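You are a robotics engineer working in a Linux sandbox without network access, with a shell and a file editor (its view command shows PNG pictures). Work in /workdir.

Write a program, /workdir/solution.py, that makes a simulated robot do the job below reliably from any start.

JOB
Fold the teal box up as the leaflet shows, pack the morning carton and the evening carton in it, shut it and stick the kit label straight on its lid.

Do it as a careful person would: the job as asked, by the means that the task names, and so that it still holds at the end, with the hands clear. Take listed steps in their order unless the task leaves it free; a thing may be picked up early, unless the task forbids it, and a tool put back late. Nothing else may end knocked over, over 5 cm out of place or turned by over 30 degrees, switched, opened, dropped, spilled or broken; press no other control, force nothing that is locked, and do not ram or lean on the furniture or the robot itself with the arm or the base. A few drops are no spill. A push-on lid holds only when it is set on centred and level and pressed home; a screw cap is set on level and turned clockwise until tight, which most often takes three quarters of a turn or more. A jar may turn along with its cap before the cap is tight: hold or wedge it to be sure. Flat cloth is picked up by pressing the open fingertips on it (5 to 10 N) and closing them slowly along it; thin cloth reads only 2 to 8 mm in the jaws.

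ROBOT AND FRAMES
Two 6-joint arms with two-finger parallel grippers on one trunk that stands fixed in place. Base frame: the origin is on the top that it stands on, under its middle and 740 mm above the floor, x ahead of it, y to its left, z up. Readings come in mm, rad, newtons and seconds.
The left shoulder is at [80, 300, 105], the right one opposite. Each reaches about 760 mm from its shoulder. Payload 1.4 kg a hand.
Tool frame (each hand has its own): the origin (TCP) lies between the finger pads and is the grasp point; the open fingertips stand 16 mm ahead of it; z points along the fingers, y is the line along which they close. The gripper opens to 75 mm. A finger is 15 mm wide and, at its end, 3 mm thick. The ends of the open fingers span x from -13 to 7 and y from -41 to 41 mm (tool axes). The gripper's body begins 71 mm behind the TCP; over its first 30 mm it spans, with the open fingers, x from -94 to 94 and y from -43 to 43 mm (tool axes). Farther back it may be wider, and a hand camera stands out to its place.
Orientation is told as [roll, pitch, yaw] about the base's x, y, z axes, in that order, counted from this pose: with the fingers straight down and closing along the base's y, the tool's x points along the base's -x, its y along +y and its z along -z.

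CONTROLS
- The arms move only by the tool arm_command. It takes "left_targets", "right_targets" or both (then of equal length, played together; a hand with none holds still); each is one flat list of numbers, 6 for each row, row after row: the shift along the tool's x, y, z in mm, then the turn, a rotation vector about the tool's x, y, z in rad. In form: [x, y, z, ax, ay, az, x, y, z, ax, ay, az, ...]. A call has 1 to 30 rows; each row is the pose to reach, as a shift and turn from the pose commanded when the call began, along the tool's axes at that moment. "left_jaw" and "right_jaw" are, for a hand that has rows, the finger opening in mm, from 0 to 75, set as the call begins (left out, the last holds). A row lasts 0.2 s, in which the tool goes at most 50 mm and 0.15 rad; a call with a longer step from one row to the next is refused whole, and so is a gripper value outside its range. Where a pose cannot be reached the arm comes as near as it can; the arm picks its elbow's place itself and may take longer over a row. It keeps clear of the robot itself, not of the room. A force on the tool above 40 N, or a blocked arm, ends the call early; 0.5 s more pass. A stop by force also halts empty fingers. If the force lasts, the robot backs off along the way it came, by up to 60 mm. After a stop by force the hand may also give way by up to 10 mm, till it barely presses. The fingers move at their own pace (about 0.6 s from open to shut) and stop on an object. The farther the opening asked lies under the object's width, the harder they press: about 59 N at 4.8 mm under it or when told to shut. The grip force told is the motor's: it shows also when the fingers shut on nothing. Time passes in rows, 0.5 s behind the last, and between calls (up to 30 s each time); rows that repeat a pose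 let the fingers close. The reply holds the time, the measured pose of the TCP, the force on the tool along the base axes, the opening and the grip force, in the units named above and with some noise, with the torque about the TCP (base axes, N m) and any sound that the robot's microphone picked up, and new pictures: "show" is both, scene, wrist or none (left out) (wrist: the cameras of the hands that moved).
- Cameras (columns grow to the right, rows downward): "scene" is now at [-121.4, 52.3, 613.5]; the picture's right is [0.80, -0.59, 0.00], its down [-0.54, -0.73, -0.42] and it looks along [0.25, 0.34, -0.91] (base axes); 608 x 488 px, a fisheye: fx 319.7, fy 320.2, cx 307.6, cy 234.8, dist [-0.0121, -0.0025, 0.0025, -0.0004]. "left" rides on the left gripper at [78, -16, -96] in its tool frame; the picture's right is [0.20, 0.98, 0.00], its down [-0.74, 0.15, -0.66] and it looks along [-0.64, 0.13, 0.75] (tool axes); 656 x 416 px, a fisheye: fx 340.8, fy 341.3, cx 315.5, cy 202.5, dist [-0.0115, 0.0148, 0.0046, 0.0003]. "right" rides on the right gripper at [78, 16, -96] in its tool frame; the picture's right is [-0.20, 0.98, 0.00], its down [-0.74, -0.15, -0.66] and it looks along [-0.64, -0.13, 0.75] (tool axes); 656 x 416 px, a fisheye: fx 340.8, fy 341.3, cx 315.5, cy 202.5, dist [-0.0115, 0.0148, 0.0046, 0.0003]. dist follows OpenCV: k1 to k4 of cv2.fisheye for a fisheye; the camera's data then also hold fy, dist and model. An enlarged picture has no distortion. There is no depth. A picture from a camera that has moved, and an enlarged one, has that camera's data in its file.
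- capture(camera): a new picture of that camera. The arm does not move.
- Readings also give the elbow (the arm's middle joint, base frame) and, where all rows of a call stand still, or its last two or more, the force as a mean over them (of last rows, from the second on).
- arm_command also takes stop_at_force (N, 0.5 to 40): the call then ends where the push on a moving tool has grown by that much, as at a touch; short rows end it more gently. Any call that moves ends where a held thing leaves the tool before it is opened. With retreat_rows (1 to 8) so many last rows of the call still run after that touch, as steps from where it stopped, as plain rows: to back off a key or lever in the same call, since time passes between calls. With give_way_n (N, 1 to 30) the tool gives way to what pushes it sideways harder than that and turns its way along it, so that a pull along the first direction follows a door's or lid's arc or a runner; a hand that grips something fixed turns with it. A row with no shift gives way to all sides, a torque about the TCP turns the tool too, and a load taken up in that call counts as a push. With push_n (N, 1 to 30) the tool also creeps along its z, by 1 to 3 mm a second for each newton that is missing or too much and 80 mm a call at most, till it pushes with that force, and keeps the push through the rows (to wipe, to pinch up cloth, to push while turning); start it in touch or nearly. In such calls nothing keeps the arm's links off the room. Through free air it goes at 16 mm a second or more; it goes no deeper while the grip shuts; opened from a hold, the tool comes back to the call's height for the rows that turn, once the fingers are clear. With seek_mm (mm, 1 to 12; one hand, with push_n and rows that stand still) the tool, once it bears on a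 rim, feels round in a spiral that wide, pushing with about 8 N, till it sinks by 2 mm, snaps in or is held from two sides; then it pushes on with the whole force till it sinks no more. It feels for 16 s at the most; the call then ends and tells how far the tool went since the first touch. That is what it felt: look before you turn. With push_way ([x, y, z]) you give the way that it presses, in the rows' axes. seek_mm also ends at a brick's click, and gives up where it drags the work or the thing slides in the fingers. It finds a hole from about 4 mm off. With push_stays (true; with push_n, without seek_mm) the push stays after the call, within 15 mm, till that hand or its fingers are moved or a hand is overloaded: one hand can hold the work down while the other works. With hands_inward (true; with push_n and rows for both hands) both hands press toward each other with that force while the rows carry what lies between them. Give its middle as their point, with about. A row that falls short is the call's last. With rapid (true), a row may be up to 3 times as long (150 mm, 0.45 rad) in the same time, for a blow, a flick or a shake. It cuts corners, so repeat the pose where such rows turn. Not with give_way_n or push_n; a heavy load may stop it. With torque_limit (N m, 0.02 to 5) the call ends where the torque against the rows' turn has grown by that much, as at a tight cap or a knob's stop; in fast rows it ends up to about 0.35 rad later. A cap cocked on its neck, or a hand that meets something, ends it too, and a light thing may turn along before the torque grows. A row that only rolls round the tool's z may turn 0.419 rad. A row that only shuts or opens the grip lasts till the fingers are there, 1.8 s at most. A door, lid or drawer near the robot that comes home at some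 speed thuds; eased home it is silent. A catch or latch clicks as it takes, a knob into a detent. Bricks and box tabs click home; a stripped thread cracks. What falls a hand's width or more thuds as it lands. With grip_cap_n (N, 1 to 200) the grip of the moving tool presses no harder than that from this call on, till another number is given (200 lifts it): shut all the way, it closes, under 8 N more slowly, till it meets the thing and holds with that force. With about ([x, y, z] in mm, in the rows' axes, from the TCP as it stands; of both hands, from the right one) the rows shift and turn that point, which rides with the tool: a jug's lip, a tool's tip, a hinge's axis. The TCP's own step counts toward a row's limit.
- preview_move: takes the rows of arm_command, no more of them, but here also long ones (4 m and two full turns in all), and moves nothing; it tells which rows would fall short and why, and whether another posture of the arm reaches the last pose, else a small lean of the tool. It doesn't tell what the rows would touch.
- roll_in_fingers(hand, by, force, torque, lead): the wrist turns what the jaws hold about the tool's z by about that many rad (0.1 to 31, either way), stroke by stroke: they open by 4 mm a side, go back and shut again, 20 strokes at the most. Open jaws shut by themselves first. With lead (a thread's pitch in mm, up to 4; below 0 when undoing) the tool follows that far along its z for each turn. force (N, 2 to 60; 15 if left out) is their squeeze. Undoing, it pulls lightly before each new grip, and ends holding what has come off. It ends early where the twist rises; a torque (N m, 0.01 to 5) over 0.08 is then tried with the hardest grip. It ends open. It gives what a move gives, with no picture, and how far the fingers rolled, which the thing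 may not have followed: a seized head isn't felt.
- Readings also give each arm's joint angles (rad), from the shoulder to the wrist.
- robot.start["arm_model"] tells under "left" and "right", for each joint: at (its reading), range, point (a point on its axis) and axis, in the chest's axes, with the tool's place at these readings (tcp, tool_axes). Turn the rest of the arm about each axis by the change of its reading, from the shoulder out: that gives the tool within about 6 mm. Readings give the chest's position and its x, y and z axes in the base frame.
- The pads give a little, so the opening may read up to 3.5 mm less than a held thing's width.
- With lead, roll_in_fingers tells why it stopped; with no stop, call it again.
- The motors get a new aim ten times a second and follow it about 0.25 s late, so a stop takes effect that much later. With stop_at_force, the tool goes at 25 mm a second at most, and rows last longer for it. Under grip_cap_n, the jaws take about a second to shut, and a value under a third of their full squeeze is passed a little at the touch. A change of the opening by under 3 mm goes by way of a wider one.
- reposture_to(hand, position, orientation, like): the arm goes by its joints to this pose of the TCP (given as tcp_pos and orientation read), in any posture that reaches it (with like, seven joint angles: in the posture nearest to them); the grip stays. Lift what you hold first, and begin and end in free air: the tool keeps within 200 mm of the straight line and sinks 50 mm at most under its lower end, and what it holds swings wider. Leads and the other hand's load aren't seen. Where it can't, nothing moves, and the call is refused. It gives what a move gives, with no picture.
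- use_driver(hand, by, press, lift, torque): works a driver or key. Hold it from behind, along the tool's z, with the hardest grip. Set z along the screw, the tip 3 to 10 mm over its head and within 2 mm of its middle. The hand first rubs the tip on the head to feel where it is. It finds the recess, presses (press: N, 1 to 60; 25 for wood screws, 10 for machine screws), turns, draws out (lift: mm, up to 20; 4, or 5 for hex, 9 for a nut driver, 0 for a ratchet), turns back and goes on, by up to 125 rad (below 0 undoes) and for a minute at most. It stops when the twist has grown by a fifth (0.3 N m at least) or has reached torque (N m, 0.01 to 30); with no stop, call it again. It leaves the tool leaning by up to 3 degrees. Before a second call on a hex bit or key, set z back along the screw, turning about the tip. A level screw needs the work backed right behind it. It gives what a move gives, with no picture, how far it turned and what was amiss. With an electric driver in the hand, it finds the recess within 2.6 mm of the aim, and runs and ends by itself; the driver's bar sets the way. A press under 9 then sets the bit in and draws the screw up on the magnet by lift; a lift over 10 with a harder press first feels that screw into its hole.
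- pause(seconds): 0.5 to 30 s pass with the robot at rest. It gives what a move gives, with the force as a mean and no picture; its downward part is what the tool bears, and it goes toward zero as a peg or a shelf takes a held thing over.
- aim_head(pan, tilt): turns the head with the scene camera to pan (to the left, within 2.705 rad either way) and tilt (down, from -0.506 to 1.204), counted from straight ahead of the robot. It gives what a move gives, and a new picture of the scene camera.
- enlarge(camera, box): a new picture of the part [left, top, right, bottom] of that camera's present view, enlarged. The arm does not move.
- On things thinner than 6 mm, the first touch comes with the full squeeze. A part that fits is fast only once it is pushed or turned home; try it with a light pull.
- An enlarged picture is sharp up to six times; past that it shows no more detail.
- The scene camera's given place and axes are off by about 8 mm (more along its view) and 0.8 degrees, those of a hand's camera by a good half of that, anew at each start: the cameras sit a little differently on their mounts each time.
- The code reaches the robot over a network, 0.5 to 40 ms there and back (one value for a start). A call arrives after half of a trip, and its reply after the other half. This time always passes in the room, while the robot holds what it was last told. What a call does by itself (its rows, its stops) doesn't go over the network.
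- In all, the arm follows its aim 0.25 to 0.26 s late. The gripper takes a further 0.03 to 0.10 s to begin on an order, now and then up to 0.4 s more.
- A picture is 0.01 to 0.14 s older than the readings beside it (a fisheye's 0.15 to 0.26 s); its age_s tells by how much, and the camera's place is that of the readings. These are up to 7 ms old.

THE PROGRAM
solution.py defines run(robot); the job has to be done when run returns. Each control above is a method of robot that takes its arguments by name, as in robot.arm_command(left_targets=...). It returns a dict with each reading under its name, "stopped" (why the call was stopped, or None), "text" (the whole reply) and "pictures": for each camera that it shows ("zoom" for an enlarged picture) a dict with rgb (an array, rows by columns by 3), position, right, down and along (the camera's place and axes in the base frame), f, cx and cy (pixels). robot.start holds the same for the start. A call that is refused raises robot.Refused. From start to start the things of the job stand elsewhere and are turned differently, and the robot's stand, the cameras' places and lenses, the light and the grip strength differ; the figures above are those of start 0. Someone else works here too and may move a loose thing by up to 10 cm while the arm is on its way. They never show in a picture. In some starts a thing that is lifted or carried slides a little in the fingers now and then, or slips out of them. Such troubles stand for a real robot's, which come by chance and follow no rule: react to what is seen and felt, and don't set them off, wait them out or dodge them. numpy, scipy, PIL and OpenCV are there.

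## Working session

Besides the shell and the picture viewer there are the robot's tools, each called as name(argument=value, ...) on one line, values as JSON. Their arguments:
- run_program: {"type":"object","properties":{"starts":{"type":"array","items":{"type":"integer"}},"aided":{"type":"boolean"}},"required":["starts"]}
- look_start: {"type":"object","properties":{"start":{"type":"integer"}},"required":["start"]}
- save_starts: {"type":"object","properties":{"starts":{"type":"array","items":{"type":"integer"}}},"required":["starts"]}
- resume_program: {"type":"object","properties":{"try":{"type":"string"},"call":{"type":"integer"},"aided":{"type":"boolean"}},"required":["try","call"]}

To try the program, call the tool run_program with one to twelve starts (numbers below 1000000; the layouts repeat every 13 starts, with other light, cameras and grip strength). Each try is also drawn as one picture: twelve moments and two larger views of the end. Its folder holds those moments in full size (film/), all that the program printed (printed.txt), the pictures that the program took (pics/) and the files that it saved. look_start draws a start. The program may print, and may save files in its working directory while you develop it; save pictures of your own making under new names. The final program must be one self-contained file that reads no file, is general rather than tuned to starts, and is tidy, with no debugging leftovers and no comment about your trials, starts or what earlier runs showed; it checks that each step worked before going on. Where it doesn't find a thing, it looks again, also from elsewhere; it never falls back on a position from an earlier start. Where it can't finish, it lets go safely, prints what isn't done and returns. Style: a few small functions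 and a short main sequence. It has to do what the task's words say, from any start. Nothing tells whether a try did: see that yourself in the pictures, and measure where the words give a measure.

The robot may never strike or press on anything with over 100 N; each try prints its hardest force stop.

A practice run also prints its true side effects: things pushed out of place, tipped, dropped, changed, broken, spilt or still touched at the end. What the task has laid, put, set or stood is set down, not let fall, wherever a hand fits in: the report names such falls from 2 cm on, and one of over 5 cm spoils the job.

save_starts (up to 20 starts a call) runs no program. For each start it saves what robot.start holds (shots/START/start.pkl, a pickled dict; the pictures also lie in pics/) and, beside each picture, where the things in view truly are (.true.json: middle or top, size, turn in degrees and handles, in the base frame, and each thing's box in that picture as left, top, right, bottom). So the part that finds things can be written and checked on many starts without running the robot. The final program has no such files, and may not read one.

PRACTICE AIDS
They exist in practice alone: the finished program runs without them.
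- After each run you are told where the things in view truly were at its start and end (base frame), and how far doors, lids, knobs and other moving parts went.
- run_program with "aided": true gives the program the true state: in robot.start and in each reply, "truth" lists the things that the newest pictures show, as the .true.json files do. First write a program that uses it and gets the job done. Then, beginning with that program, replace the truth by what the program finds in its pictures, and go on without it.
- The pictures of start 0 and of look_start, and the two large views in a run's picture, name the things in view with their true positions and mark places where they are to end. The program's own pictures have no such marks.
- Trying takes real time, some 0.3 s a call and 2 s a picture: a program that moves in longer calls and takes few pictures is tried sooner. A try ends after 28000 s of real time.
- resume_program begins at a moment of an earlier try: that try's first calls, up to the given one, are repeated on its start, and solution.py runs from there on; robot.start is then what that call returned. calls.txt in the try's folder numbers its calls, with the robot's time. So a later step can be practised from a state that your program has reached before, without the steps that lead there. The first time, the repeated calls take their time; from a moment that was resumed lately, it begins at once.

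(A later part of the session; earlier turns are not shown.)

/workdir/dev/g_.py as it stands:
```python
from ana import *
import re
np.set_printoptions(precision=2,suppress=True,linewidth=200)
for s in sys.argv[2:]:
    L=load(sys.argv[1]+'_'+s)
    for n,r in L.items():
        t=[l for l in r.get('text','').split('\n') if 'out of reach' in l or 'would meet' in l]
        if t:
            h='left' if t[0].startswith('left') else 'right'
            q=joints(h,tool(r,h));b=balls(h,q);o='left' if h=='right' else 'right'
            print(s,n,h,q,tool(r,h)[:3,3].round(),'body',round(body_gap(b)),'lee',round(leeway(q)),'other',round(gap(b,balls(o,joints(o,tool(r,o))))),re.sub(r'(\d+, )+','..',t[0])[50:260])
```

```bash
sleep 4; cd /workdir/dev; python3 g_.py 78 51 52 53 55 56 57 60 | cut -c1-250 | sed -e 's/The arm would meet/MEET/' | awk '{print}' | head -30
```

```text
51 135 left [ 1.4   0.01  2.21  1.29  1.38 -0.5 ] [ 71. 170.  57.] body 24 lee 45 other 241 rm can: row 23 (row 23: the arm would meet the robot's body; short by 5.0 mm and 0.035 rad)
52 666 left [-0.35 -0.82  2.68  1.06  2.64 -0.29] [ 73. 466. 124.] body 8 lee 72 other 431 rm can: row 9 (row 9: the arm would meet the robot's body; short by 6.0 mm and 0.0 rad)
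53 110 left [1.14 0.38 1.87 1.22 1.01 1.72] [ 69. -17.  60.] body 33 lee 60 other 160 rm can: row 23 (row 23: the arm would meet the robot's body; short by 5.0 mm and 0.035 rad)
55 425 right [ 1.51 -0.45  2.35  1.23  1.73  1.49] [  52. -143.   75.] body 35 lee 57 other 291 arm can: row 16 (row 16: the arm would meet the robot's body; short by 7.0 mm and 0.017 rad)
55 429 right [ 1.69 -0.44  2.34  1.26  1.87  1.68] [  50. -143.   75.] body 35 lee 29 other 288 arm can: row 16 (row 16: the arm would meet the robot's body; short by 6.0 mm and 0.017 rad)
55 433 right [ 1.34 -0.41  2.35  1.22  1.57  1.33] [  54. -143.   75.] body 34 lee 60 other 299 arm can: row 15 (row 15: the arm would meet the robot's body; short by 8.0 mm and 0.017 rad)
56 382 left [ 1.69 -0.34  2.4   1.3   1.65  1.98] [ 15. 164.  52.] body 7 lee 12 other 295 rm can: row 4 (row 4: the arm would meet the robot's body; short by 7.0 mm and 0.0 rad)
56 393 left [ 1.54 -0.42  2.42  1.29  1.52  1.83] [ 14. 163.  62.] body 8 lee 42 other 303 rm can: row 2 (row 2: the arm would meet the robot's body; short by 5.0 mm and 0.0 rad)
56 404 left [ 1.71 -0.38  2.49  1.04  1.23 -1.1 ] [ 22. 163.  32.] body 9 lee 24 other 291 rm can: row 6 (row 6: the arm would meet the robot's body; short by 10.0 mm and 0.0 rad)
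56 412 left [ 1.41 -0.56  2.42  1.3   1.55  1.7 ] [ 36. 161.  77.] body 17 lee 44 other 324 rm can: row 16 (row 16: the arm would meet the robot's body; short by 11.0 mm and 0.017 rad)
57 542 left [ 0.04 -0.27  2.21  1.46  2.56  0.5 ] [181. 422. 160.] body 4 lee 12 other 477 rm can: row 11 (row 11: the arm would meet the robot's body; short by 3.0 mm and 0.035 rad)
57 546 left [ 0.04 -0.26  2.21  1.45  2.57  0.49] [183. 424. 159.] body 5 lee 13 other 476 rm can: row 12 (row 12: the arm would meet the robot's body; short by 11.0 mm and 0.14 rad)
57 550 left [ 0.05 -0.27  2.21  1.45  2.56  0.49] [182. 422. 160.] body 4 lee 12 other 477 rm can: row 11 (row 11: the arm would meet the robot's body; short by 3.0 mm and 0.035 rad)
57 554 left [ 0.04 -0.26  2.21  1.45  2.56  0.5 ] [182. 422. 158.] body 4 lee 13 other 477 rm can: row 11 (row 11: the arm would meet the robot's body; short by 4.0 mm and 0.035 rad)
60 249 right [-0.01 -1.    2.35  1.5   1.03 -1.64] [ 157. -254.  131.] body 11 lee 4 other 458 arm can: row 2 (row 2: the arm would meet the robot's body; short by 10.0 mm and 0.035 rad)
60 364 right [ 0.62 -0.46  2.45  0.92  1.4  -0.52] [ 193. -196.   53.] body 1 lee 117 other 386 arm can: row 13 (row 13: the arm would meet the robot's body; short by 6.0 mm and 0.017 rad)
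60 365 right [ 0.62 -0.45  2.45  0.92  1.39 -0.52] [ 192. -196.   51.] body 0 lee 117 other 386 arm can: row 5 (row 5: the arm would meet the robot's body; short by 11.0 mm and 0.052 rad)
60 366 right [ 0.62 -0.45  2.45  0.93  1.39 -0.52] [ 191. -196.   51.] body 0 lee 117 other 385 arm can: row 2 (row 2: the arm would meet the robot's body; short by 19.0 mm and 0.035 rad)
```

```bash
cd /workdir/dev; c(){ echo "-- $1"; awk -F'[][]' -v a=$2 -v b=$3 '/^TROUBLE/&&p{print} /^\[/{p=($2>=a&&$2<=b); if(p)print}' ../runs/078_start$1/out.txt | sed -e 's/[lr][IT][0-9]* //g' | cut -c1-165; }; c 53 505 566 | grep -v closing; c 54 574 592; c 60 355 371; c 62 528 554
```

```text
-- 53
[505] located q0.71 B(246.8 -93.3 -105.6) err(1.0 -0.7 0.6) B90/88 
[508] rim held r:(81.9 -12.4 64.6) e(-2.5 -2.9 0.9) F(1.4 -0.1 -10.9) w0.1  box[245,-96,2]-106/0 B88 F84 lW96 rW95 tuck54
[511] lid [16 16 -4 75] l:(32.9 35.3 137.3) e(2.9 4.6 -4.0) F(-0.7 -1.8 -0.3) w75.1  box[244,-95,2]-105/0 F84 lW96 lid9 rW95 tuck54
[512] lid [32 16 -8 75] l:(36.7 17.4 134.7) e(6.7 8.5 2.4) F(-1.4 -2.7 -1.2) w75.1  box[238,-92,2]-101/0 F84 lW96 lid16 rW95 tuck54
[513] lid [ 48  16 -12  75] l:(32.9 -3.7 119.6) e(2.9 5.9 2.1) F(-0.1 -2.5 -0.9) w75.1  box[238,-92,2]-101/0 F84 lW96 lid37 rW95 tuck54
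[514] lid [48 33 -6 62] l:(33.3 2.1 134.4) e(3.3 -1.0 28.3) F(-4.3 -1.1 -8.6) w63.1  box[237,-92,2]-100/0 F84 lW96 lid25 rW95 tuck73
[515] lid [48 33  3 51] l:(34.9 18.0 139.7) e(4.9 14.9 33.6) F(-5.6 -1.3 -10.1) w53.6  box[235,-92,2]-99/0 F84 lW96 lid11 rW95 tuck104
[516] lid [50 33 11 44] l:(34.4 13.5 138.6) e(4.4 10.2 33.4) F(-6.1 0.4 -11.0) w52.0  box[235,-92,2]-99/0 F84 lW96 lid13 rW95 tuck110
TROUBLE the left hand is blocked ['shut_lid', 'move']
[517] then l:(30.7 -11.4 122.9) e(4.9 14.3 33.3) F(-7.5 2.3 -13.1) w48.9 r:(81.1 -14.0 64.7) e(-3.3 -4.4 1.0) F(1.0 -0.1 -11.7) w0.1  box[235,-92,2]-99/0 lW96 lid24 
[522] located q0.75 B(237.8 -91.0 -99.9) err(1.6 -0.6 0.4) B89/88 lid14/16 lW107/96 rW105/95 
[522] >> shut_lid left 2  
[523] located q0.69 B(237.9 -91.1 -99.9) err(1.7 -0.5 0.4) B89/88 
[526] rim held r:(81.7 -11.3 65.6) e(-2.7 -1.8 1.8) F(-0.5 -0.1 -12.8) w0.1  box[236,-93,2]-100/0 B88 F84 lW96 lid16 rW95 tuck65
[529] lid [26 16 -4 75] l:(34.0 17.1 133.5) e(4.0 -1.3 -3.4) F(0.1 -1.4 0.4) w75.0  box[236,-93,2]-100/0 F84 lW96 lid23 rW95 tuck65
[530] lid [37 16 -8 75] l:(34.5 6.4 128.1) e(4.5 3.0 -0.5) F(-0.4 -2.0 -0.5) w75.0  box[235,-92,2]-99/0 F84 lW96 lid32 rW95 tuck65
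[531] lid [ 48  16 -12  75] l:(32.8 -6.7 116.2) e(2.8 2.9 -1.3) F(0.6 -2.0 0.2) w75.0  box[234,-92,2]-99/0 F84 lW96 lid44 rW95 tuck65
[532] lid [48 33 -6 62] l:(31.3 -2.2 104.8) e(1.3 -5.3 -1.3) F(-0.3 -1.1 -2.1) w62.1  box[234,-92,2]-98/0 F84 lW96 lid48 rW95 tuck65
[533] lid [48 33  3 51] l:(33.2 -8.1 101.0) e(3.2 -11.2 -5.2) F(-1.0 0.3 -3.2) w51.3  box[234,-92,2]-98/0 F84 lW96 lid54 rW95 tuck75
[534] lid [50 33 11 44] l:(33.3 -14.4 96.0) e(3.3 -17.7 -9.2) F(-1.1 1.4 -3.4) w44.3  box[234,-92,2]-98/0 F84 lW96 lid60 rW95 tuck79
[535] lid [63 33 20 44] l:(33.7 -18.5 84.4) e(3.7 -14.7 -9.6) F(-0.7 1.3 -3.2) w44.5  box[234,-92,2]-98/0 F84 lW96 lid71 rW95 tuck80
[536] lid [75 33 16 44] l:(33.8 -20.2 75.5) e(3.8 -10.6 -5.9) F(-0.6 1.1 -3.7) w44.5  box[234,-92,2]-98/0 F84 lW96 lid78 rW95 tuck66
[537] lid [78 35  3 60] l:(33.4 -13.2 72.7) e(3.4 -1.9 -2.7) F(0.6 -0.8 -1.1) w59.5  box[234,-92,2]-99/0 F84 lW96 lid80 rW95 tuck59
[538] lid [86 36  0 60] l:(33.2 -13.6 70.0) e(3.2 -4.1 1.4) F(-0.7 0.0 -3.9) w59.4  box[234,-92,2]-99/0 F84 lW96 lid82 rW95 tuck48
[539] lid [95 36  0 60] l:(32.5 -13.7 66.7) e(2.5 -4.8 7.0) F(-1.4 1.0 -9.1) w59.1  box[234,-92,2]-99/0 F84 lW96 lid86 rW95 tuck23
[545] located q0.70 B(237.3 -89.2 -99.8) err(1.7 -0.0 0.5) B91/90 lid90/53 
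[547] grasp 62 16 right [-15. -33. -90.] 75  
[550] hand sees label 90.70 [-1.  3. -1.]  
[551] scooped r:(-252.5 -19.2 93.4) e(0.9 0.4 -6.7) F(0.4 -0.1 -0.1) w50.1  box[235,-91,2]-100/0 B90 F84 lW96 lid53 tuck46
[558] taken [([214.0, 183.0, 125.0], 73.0, 22)] r:(-246.8 -25.9 136.3) e(-0.4 0.2 -1.6) F(0.4 0.0 -0.1) w0.0  box[235,-91,2]-100/0 B90 F84 lW96 lid53 tuck46
[559] located q0.70 B(237.5 -88.6 -99.7) err(1.1 -0.0 0.5) B91/90 
[561] located q0.66 B(237.4 -88.6 -99.7) err(1.1 -0.1 0.5) B91/90 
[562] label 40.31 None  
TROUBLE the label is lost ['lay_label', 'find_label']
[562] then l:(483.2 12.9 214.3) e(1.8 0.2 5.6) F(0.3 1.1 -2.3) w59.4 r:(30.4 30.7 109.3) e(1.4 -1.8 -1.7) F(-0.7 0.4 0.5) w0.0  box[235,-91,2]-100/0 B90 F84 lW96 lid
[564] poor fit 0.00  
[566] located q0.10 B(356.2 -320.8 -70.4) err(-81.3 -2.9 50.9) B105/90 
TROUBLE the box does not look as it should []
[566] then l:(669.6 52.5 214.6) e(1.7 0.6 5.9) F(-0.0 1.3 -2.4) w59.4 r:(95.7 -27.3 207.1) e(-0.0 -2.4 -1.6) F(-0.1 0.2 0.3) w0.0  box[307,-386,21]-122/2 B90 F84 lW9
-- 54
[574] grasp 62 16 right [-15. -33. -90.] 75  
[577] hand sees label 90.81 [ 0.  1. -2.]  
[578] scooped r:(-220.1 -39.2 95.5) e(0.1 -0.3 -4.7) F(-0.2 0.2 0.7) w50.1  box[254,-73,2]-91/0 B85 F85 lW98 lid53 tuck49
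[579] closing [([185.0, 141.0, 82.0], 117.0, 0)] r:(-219.9 -37.2 97.7) e(-0.7 1.1 -2.5) F(0.0 -0.0 0.5) w39.9  box[254,-73,2]-91/0 B85 F85 lW98 lid53 tuck49
[580] closing [([184.0, 141.0, 85.0], 118.0, 6)] r:(-218.3 -36.8 95.6) e(-0.1 1.0 -2.1) F(-0.3 -0.1 0.9) w30.1  box[254,-73,2]-91/0 B85 F85 lW98 lid53 tuck49
[581] closing [([184.0, 141.0, 86.0], 118.0, 11)] r:(-216.8 -37.1 95.1) e(0.6 0.3 -0.6) F(-0.3 -0.1 0.4) w21.1  box[254,-73,2]-91/0 B85 F85 lW98 lid53 tuck49
[582] closing [([183.0, 141.0, 90.0], 118.0, 16)] r:(-216.5 -37.5 94.1) e(0.3 -0.4 0.0) F(-0.4 0.2 1.0) w13.2  box[254,-73,2]-91/0 B85 F85 lW98 lid53 tuck49
[583] closing [([183.0, 139.0, 85.0], 118.0, 13)] r:(-213.6 -38.6 90.1) e(2.4 -1.8 -0.7) F(-0.0 -0.1 -0.3) w6.4  box[254,-73,2]-91/0 B85 F85 lW98 lid53 tuck49
[584] closing [([183.0, 139.0, 85.0], 118.0, 17)] r:(-213.5 -38.5 88.0) e(1.9 -2.1 0.2) F(-0.1 0.2 0.2) w0.0  box[254,-73,2]-91/0 B85 F85 lW98 lid53 tuck49
[585] taken [([180.0, 135.0, 128.0], 118.0, 21)] r:(-211.1 -43.5 135.5) e(0.7 0.1 -2.3) F(-0.6 -0.1 -0.0) w0.0  box[254,-73,2]-91/0 B85 F85 lW98 lid53 tuck49
[586] located q0.68 B(255.9 -77.6 -92.5) err(0.9 0.4 0.1) B85/85 
[588] located q0.62 B(255.9 -77.6 -92.5) err(0.9 0.3 0.1) B85/85 
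[589] label 20.18 None  
TROUBLE the label is lost ['lay_label', 'find_label']
[589] then l:(463.2 55.8 211.7) e(-1.0 0.7 3.0) F(0.4 0.4 -1.5) w60.5 r:(31.6 32.7 110.2) e(2.7 0.2 -0.7) F(-3.9 0.9 -1.0) w0.0  box[254,-73,2]-91/0 B85 F85 lW98 lid
[591] located q0.66 B(255.9 -77.7 -92.5) err(0.9 0.3 0.1) B85/85 
[591] grasp 62 16 right [-15. -33. -90.] 75  
-- 60
[357] located q0.93 B(278.7 -229.8 -89.5) err(0.7 0.4 -0.2) B68/68 F57/57 
[362] gripped r:(50.7 -51.7 37.0) e(-2.3 -0.7 5.0) F(0.1 0.3 -11.2) w2.6  box[275,-234,2]-90/0 B68 F90 lBE86 lFE84 rBE87
[363] located q0.99 B(277.6 -228.8 -89.5) err(0.7 0.3 -0.2) B69/68 
TROUBLE a pose was out of reach ['make_room', 'move_box', 'slide', 'move']
[364] then l:(530.0 -132.6 212.9) e(0.0 0.0 0.0) F(-0.0 0.0 0.0) w0.0 r:(49.2 -50.6 37.6) e(0.0 0.0 0.0) F(0.0 0.0 0.0) w2.6  box[262,-167,2]-112/0 B69 F89 lBE86 lFE
[365] while letting go: a pose was out of reach   <365:right hand out of reach, approached as far as the arm can: row 5 (row 5: the arm would meet the robot's body; 
[366] while letting go: a pose was out of reach   <366:right hand out of reach, approached as far as the arm can: row 2 (row 2: the arm would meet the robot's body; 
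[369] poor fit 0.00   <368:heard: thud, thud>
[371] located q0.00 B(391.1 -330.1 174.1) err(41.1 112.3 -88.6) B110/69 F110/57 lO110/0 lT25/-0 lI0/-0 
TROUBLE the box does not look as it should []
[371] then l:(65.1 -748.4 213.3) e(0.0 0.1 0.3) F(0.0 -0.0 -0.1) w0.0 r:(40.5 11.9 206.7) e(-0.3 0.9 -2.1) F(0.4 -0.3 1.0) w50.1  box[282,-281,-689]-98/73 
-- 62
[528] then l:(406.9 259.6 210.4) e(0.1 0.7 1.6) F(-0.1 0.4 -0.7) w59.7 r:(273.6 -94.2 207.9) e(-1.3 -0.4 -0.8) F(-0.0 -0.1 0.2) w0.0  box[287,-93,2]-62/0 B83 F83 lid
[529] located q0.85 B(288.0 -96.7 -62.7) err(0.6 0.1 -0.3) B85/83 lid58/60 lW98/100 rW93/95 
[529] >> shut_lid left 15  
[530] located q0.71 B(288.0 -96.8 -62.7) err(0.6 0.0 -0.4) B85/83 
[533] rim held r:(83.1 -7.6 65.0) e(-1.3 1.9 1.3) F(-0.2 -0.1 -11.7) w0.0  box[287,-93,2]-62/0 B83 F83 lW100 lid60 rW95 tuck24
[536] lid [58 16 -1 75] l:(32.6 -12.4 105.8) e(2.6 -0.7 -4.4) F(0.1 -0.3 0.3) w74.5  box[287,-93,2]-62/0 F83 lW100 lid65 rW95 tuck24
[537] lid [57 16 -2 75] l:(32.7 -14.9 105.1) e(2.7 -0.2 -3.7) F(0.0 -0.3 0.2) w74.5  box[287,-93,2]-62/0 F83 lW100 lid66 rW95 tuck24
[538] lid [57 16 -3 75] l:(30.5 -17.9 103.4) e(0.5 -0.2 -3.8) F(0.5 -0.2 0.7) w74.5  box[287,-93,2]-62/0 F83 lW100 lid68 rW95 tuck24
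[539] lid [57 33  3 62] l:(28.3 -23.4 97.4) e(-1.7 -19.9 -0.5) F(-0.9 2.5 -1.7) w62.0  box[287,-92,2]-62/0 F83 lW100 lid73 rW95 tuck22
[540] lid [57 33 12 51] l:(30.4 -30.9 92.6) e(0.4 -27.4 -5.4) F(-1.1 4.0 -1.5) w51.2  box[292,-90,2]-65/0 F83 lW100 lid78 rW95 tuck22
[541] lid [59 33 20 44] l:(32.4 -6.4 91.5) e(2.4 -3.3 -5.5) F(0.1 0.3 0.5) w43.5  box[321,-78,2]-69/0 F83 lW100 lid79 rW95 tuck25
[542] lid [63 33 20 44] l:(34.6 -8.1 83.1) e(4.6 -4.2 -10.9) F(0.3 -0.5 -0.9) w43.5  box[321,-78,2]-69/0 F83 lid84 rW95 tuck25
[543] lid [75 33 16 44] l:(37.8 -12.9 67.3) e(7.8 -3.3 -14.0) F(0.3 -0.1 -0.7) w43.5  box[321,-78,2]-69/0 F83 lid91 rW95 tuck25
[544] lid [78 35  3 60] l:(38.9 -10.9 64.7) e(8.9 0.3 -10.7) F(-0.3 -0.7 -1.8) w59.8  box[325,-77,2]-71/0 F83 lid92 rW95 tuck24
[545] lid [86 36  0 60] l:(38.9 -10.7 65.1) e(8.9 -1.3 -3.5) F(-2.0 -0.2 -4.6) w59.5  box[325,-77,2]-71/0 F83 lid92 rW95 tuck24
[546] lid [95 36  0 60] l:(38.0 -11.1 66.7) e(8.0 -2.2 7.0) F(-4.2 0.5 -13.3) w59.4  box[325,-77,2]-71/0 F83 lid93 rW95 tuck22
[552] poor fit 0.00   <549:heard: thud, thud>
[554] located q0.00 B(536.0 -150.5 -14.6) err(84.8 112.4 63.8) B96/83 lid90/76 
TROUBLE the box does not look as it should ['locate']
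[554] then l:(267.7 515.8 211.1) e(-0.6 1.4 2.4) F(-0.6 0.1 -1.2) w59.3 r:(-121.3 -238.4 207.3) e(-1.6 0.1 -1.4) F(0.1 0.0 0.2) w0.0  box[408,-86,-655]-78/137 
```

```bash
cd /workdir/dev; for d in ../runs/075_start{1,3,7,10} $(grep -l shut_lid ../runs/076*/out.txt | xargs -n1 dirname); do echo "-- $d"; sed -n '/>> \(shut_lid\|lower_lid\|draw\)/,$p' $d/out.txt | grep -v "^===\|located\|clamped\|slid\|better\|rim held" | sed -e 's/[lr][IT][0-9]* //g' -e 's/box\[[^ ]* //' -e 's/[lr]W[0-9]* //g' | cut -c1-140 | head -9; done | head -70
```

```text
-- ../runs/075_start1
[500] >> shut_lid left 15  
[510] follow [90. 19. 70. 16.  2.  1.] [ 3.2 -3.3 -4.8] l:(-7.2 3.7 165.3) e(-2.1 2.4 6.8) F(-0.6 -0.1 -3.8) w0.2  B91 F83 lid14 tuck68
[511] follow [90. 36. 70. 16.  2.  1.] [2.2 2.3 0.1] l:(-6.5 -28.1 141.9) e(-4.6 0.0 6.5) F(0.3 0.2 -2.7) w0.2  B91 F83 lid32 tuck76
[512] follow [90. 53. 70. 16.  2.  1.] [ 2.1 -0.4 -1.9] l:(-6.6 -45.0 118.8) e(-6.9 0.3 8.5) F(1.1 0.2 -1.8) w0.2  F83 lid48 tuck76
[513] follow [90. 70. 70. 16.  2.  0.] [0.1 2.2 1.5] l:(-5.7 -58.0 84.1) e(-8.1 -1.0 5.5) F(2.1 0.1 0.1) w0.2  F83 lid67 tuck74
[515] eased l:(-5.0 -27.4 149.3) e(0.1 -1.0 -3.4) F(0.4 -0.2 0.5) w0.2  B89 F84 lid39 tuck55
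[516] follow [89. 43. 81. 29.  1.  0.] [-1.4  0.1  1. ] l:(-2.8 -41.9 122.9) e(2.2 -0.9 0.2) F(-0.2 0.9 -1.2) w0.2  F84 lid47 tuck71
[517] follow [ 90.  46. 110.  29.   3.   0.] [-0.5  1.1  1.1] l:(-2.8 -38.3 106.9) e(3.7 -2.9 0.1) F(-1.7 4.2 -3.0) w0.2  F84 lid59 tuck84
[518] follow [ 90.  57. 110.  29.   3.   0.] [-1.  -2.  -0.7] l:(-2.7 -41.5 90.5) e(4.2 -0.4 0.2) F(-1.2 3.3 -1.7) w0.2  F84 lid68 tuck92
-- ../runs/075_start3
[515] >> shut_lid left 9  
[525] follow [90. 19. 70. 16.  2.  1.] [ 3.2 -2.7 -4.3] l:(-7.9 3.5 164.1) e(-2.8 2.2 5.5) F(1.1 -1.8 -0.5) w0.0  B91 F83 lid11 tuck76
[526] follow [90. 36. 70. 16.  2.  1.] [ 2.6  0.1 -1.9] l:(-7.9 -25.0 142.9) e(-6.0 2.5 7.0) F(1.2 -0.9 -1.9) w0.0  B91 F83 lid29 tuck80
[527] follow [90. 53. 70. 16.  2.  1.] [1.1 4.  2. ] l:(-7.0 -47.9 112.7) e(-7.7 -1.1 3.9) F(0.8 0.7 -2.2) w0.0  F83 lid47 tuck82
[528] follow [90. 70. 70. 16.  2.  0.] [0.8 1.4 0.3] l:(-6.9 -56.6 84.3) e(-8.8 -2.4 3.3) F(2.0 -0.0 0.4) w0.0  F83 lid62 tuck84
[530] eased l:(-4.2 -25.7 151.5) e(0.9 0.7 -1.2) F(0.3 -0.5 0.5) w0.0  B87 F83 lid33 tuck58
[531] follow [89. 43. 81. 29.  1.  0.] [ 2.6 -1.1 -2.7] l:(-7.0 -40.9 126.8) e(-2.0 0.0 4.1) F(2.0 -1.6 2.6) w0.0  B87 F83 lid44 tuck74
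[532] follow [ 90.  46. 110.  29.   3.   0.] [ 3.1  1.5 -1.2] l:(-7.0 -38.5 109.2) e(-4.5 -2.0 6.1) F(-1.3 4.5 -4.1) w0.0  F83 lid49 tuck96
[533] follow [ 90.  57. 110.  29.   3.   0.] [ 1.8  1.1 -0.6] l:(-7.6 -43.2 88.5) e(-8.3 -1.3 4.3) F(2.0 1.4 0.4) w0.0  F83 lid61 tuck101
-- ../runs/075_start7
[450] >> shut_lid right -4  
[469] follow [90. 19. 70. 16.  2.  1.] [ 0.1 -4.3 -3.2] r:(-4.2 4.8 163.4) e(0.8 3.5 4.9) F(1.1 -2.4 -0.1) w0.0  B91 F84 lid13 tuck70
[470] follow [90. 36. 70. 16.  2.  1.] [ 1.2 -0.1 -0.9] r:(-5.5 -25.2 142.5) e(-0.5 3.8 5.5) F(0.2 -1.0 -1.7) w0.0  B91 F84 lid29 tuck79
[471] follow [90. 53. 70. 16.  2.  1.] [0.3 2.9 1.8] r:(-5.1 -47.6 114.1) e(-1.3 1.0 3.2) F(0.5 -0.0 -1.4) w0.0  F84 lid47 tuck78
[472] follow [90. 70. 70. 16.  2.  0.] [-0.6  3.9  3.1] r:(-5.2 -59.0 81.1) e(-1.7 -1.9 -1.9) F(1.5 0.0 1.0) w0.0  F84 lid65 tuck80
[474] eased r:(-6.3 -26.0 154.2) e(-1.2 0.4 1.5) F(0.2 -0.2 0.3) w0.0  B88 F84 lid38 tuck56
[475] follow [89. 43. 81. 29.  1.  0.] [ 0.5 -0.7 -0.8] r:(-4.6 -41.4 125.1) e(0.4 -0.5 2.4) F(-0.1 0.8 -1.0) w0.0  B88 F84 lid44 tuck72
[476] follow [ 90.  46. 110.  29.   3.   0.] [ 1.   0.8 -0.2] r:(-4.7 -37.8 108.1) e(-0.2 -1.8 3.2) F(-1.8 4.2 -3.6) w0.0  F84 lid52 tuck93
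[477] follow [ 90.  57. 110.  29.   3.   0.] [ 1.  -1.4 -1.8] r:(-4.9 -42.2 92.0) e(-1.4 -0.1 4.8) F(-1.0 3.3 -2.4) w0.0  F84 lid62 tuck96
-- ../runs/075_start10
[429] >> shut_lid right 9  
[439] follow [90. 19. 70. 16.  2.  1.] [ 2.7 -4.9 -5.6] r:(-6.9 5.3 166.0) e(-1.8 4.0 7.4) F(1.2 -2.4 -0.0) w0.0  B91 F83 lid11 tuck73
[440] follow [90. 36. 70. 16.  2.  1.] [ 1.9  1.9 -0.1] r:(-6.6 -27.2 141.6) e(-4.2 2.4 7.0) F(0.5 -0.5 -2.2) w0.0  B91 F83 lid29 tuck82
[441] follow [90. 53. 70. 16.  2.  1.] [1.3 2.7 0.9] r:(-6.5 -47.4 114.9) e(-6.0 -0.1 5.5) F(1.4 -0.2 -1.0) w0.0  F83 lid46 tuck82
[442] follow [90. 70. 70. 16.  2.  0.] [0.5 2.5 1.4] r:(-6.1 -58.1 83.9) e(-7.0 -2.1 3.4) F(0.9 1.1 -1.6) w0.0  F83 lid64 tuck82
[444] eased r:(-5.5 -25.2 151.3) e(-0.5 1.2 -1.4) F(2.0 -2.4 3.8) w0.0  B87 F83 lid35 tuck57
[445] follow [89. 43. 81. 29.  1.  0.] [ 1.3 -0.  -0.9] r:(-5.8 -41.7 124.7) e(-0.8 -0.8 2.0) F(-0.0 0.9 -1.4) w0.0  F83 lid45 tuck74
[446] follow [ 90.  46. 110.  29.   3.   0.] [ 1.2  0.  -0.8] r:(-5.5 -36.5 108.1) e(-1.7 -1.1 3.3) F(-0.6 3.3 -2.5) w0.0  F83 lid51 tuck97
[447] follow [ 90.  57. 110.  29.   3.   0.] [0.  0.5 0.3] r:(-5.4 -42.6 87.7) e(-2.8 -0.3 1.3) F(-0.4 3.4 -2.8) w0.0  F83 lid63 tuck101
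-- ../runs/076_start26
[452] >> shut_lid right -78  
[460] gripped r:(64.8 -49.8 28.8) e(2.8 1.1 -3.2) F(0.1 -0.1 -6.8) w2.3  B90 F90 rW92
[473] follow [90. 20. 70. 16.  2.  1.] [ 5.1 -1.8 -5.1] r:(-8.6 -0.9 165.1) e(-3.6 0.1 7.8) F(-0.6 0.3 -3.4) w0.0  B91 F86 lid12 tuck74
[474] follow [90. 39. 70. 16.  2.  1.] [ 2.9  0.6 -1.8] r:(-7.6 -30.3 139.1) e(-7.7 0.5 8.3) F(0.4 0.3 -3.3) w0.0  B91 F86 lid31 tuck82
[475] follow [90. 58. 70. 16.  2.  1.] [0.6 2.1 1. ] r:(-5.8 -51.3 106.4) e(-8.8 -1.5 6.7) F(2.0 -0.0 -0.7) w0.0  F86 lid51 tuck82
[476] follow [90. 77. 70. 16.  2.  1.] [-1.8  2.   2.6] r:(-4.0 -59.5 69.2) e(-7.6 -2.8 2.8) F(1.0 1.1 -0.5) w0.0  F86 lid70 tuck83
[478] eased r:(-5.4 -28.9 146.8) e(-0.4 0.6 -3.1) F(0.6 -0.6 1.4) w0.0  B88 F86 lid41 tuck57
[479] follow [89. 45. 79. 29.  1.  0.] [ 0.1 -1.5 -1.1] r:(-4.4 -42.7 122.1) e(0.7 0.8 2.2) F(-0.4 0.7 -1.1) w0.0  F86 lid49 tuck67
[480] follow [ 90.  47. 107.  29.   3.   0.] [-0.2  3.4  2.5] r:(-4.1 -41.7 103.5) e(0.9 -2.7 -0.4) F(-0.9 3.6 -2.6) w0.0  F86 lid58 tuck86
-- ../runs/076_start36
[407] >> shut_lid right 13  
[417] follow [90. 20. 70. 16.  2.  1.] [ 3.  -2.7 -4.2] r:(-7.1 0.8 163.2) e(-2.0 1.8 5.9) F(0.0 -0.2 -2.8) w0.3  B91 F84 lid13 tuck76
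[418] follow [90. 39. 70. 16.  2.  1.] [ 2.5  0.7 -1.4] r:(-7.6 -29.9 138.0) e(-5.5 1.9 6.3) F(0.7 0.2 -3.0) w0.3  B91 F84 lid33 tuck80
[419] follow [90. 58. 70. 16.  2.  1.] [1.6 4.  1.6] r:(-8.4 -51.7 103.7) e(-8.8 -1.1 2.7) F(1.5 0.7 -1.9) w0.3  F85 lid55 tuck79
[420] follow [90. 77. 70. 16.  2.  1.] [0.8 3.7 1.9] r:(-6.9 -61.2 70.0) e(-8.8 -5.6 1.7) F(0.6 3.1 -3.5) w0.3  F85 lid73 tuck77
[422] eased r:(-4.7 -29.5 150.0) e(0.4 -0.0 0.1) F(-0.8 1.3 -2.1) w0.3  B85 F85 lid42 tuck55
[423] follow [89. 45. 79. 29.  1.  0.] [1.4 3.2 1.3] r:(-6.2 -47.2 119.2) e(-1.1 -3.7 -0.7) F(-0.9 2.6 -3.6) w0.3  F85 lid51 tuck69
[424] follow [ 90.  47. 107.  29.   3.   0.] [-0.7  1.9  1.8] r:(-5.8 -38.6 101.3) e(-2.2 -4.4 -5.0) F(-0.3 3.9 -2.7) w0.3  F85 lid54 tuck99
[425] follow [ 90.  57. 110.  29.   3.   0.] [ 1.8 -6.  -5.6] r:(-6.1 -36.8 95.7) e(-1.7 -0.0 3.9) F(-0.3 3.9 -2.5) w0.3  F85 lid57 tuck105
-- ../runs/076_start37
[492] >> shut_lid left 9  
[502] follow [90. 20. 70. 16.  2.  1.] [ 3.5 -3.5 -5.1] l:(-7.7 1.6 164.3) e(-2.6 2.6 6.9) F(0.1 0.3 -3.5) w0.2  B91 F84 lid18 tuck65
[503] follow [90. 39. 70. 16.  2.  1.] [1.9 2.7 0.6] l:(-6.8 -32.2 136.3) e(-5.2 0.3 5.5) F(0.4 1.3 -3.9) w0.2  B91 F84 lid39 tuck76
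[504] follow [90. 58. 70. 16.  2.  1.] [0.7 5.7 3.5] l:(-6.6 -54.3 102.8) e(-6.9 -4.9 0.9) F(0.2 3.1 -4.7) w0.2  F84 lid61 tuck71
[505] follow [90. 77. 70. 16.  2.  1.] [1.5 4.2 1.7] l:(-6.7 -62.6 71.0) e(-7.8 -10.0 -0.2) F(0.2 4.5 -4.1) w0.2  F84 lid78 tuck66
[507] eased l:(-5.3 -28.0 150.1) e(-0.2 1.5 0.2) F(0.5 -1.2 1.6) w0.2  B89 F84 lid47 tuck54
[508] follow [89. 45. 79. 29.  1.  0.] [2.4 6.  2.3] l:(-7.4 -49.9 117.8) e(-2.3 -6.4 -2.1) F(-0.0 1.9 -1.5) w0.2  F84 lid53 tuck62
[509] follow [ 90.  47. 107.  29.   3.   0.] [-1.3 -3.4 -1.4] l:(-4.2 -33.8 105.8) e(-1.6 -2.3 -1.5) F(0.3 2.2 -0.5) w0.2  F84 lid63 tuck75
[510] follow [ 90.  57. 110.  29.   3.   0.] [-1.3 -4.7 -2.5] l:(-2.2 -38.6 93.4) e(1.7 0.8 3.7) F(-0.5 3.4 -1.6) w0.2  F84 lid70 tuck74
```

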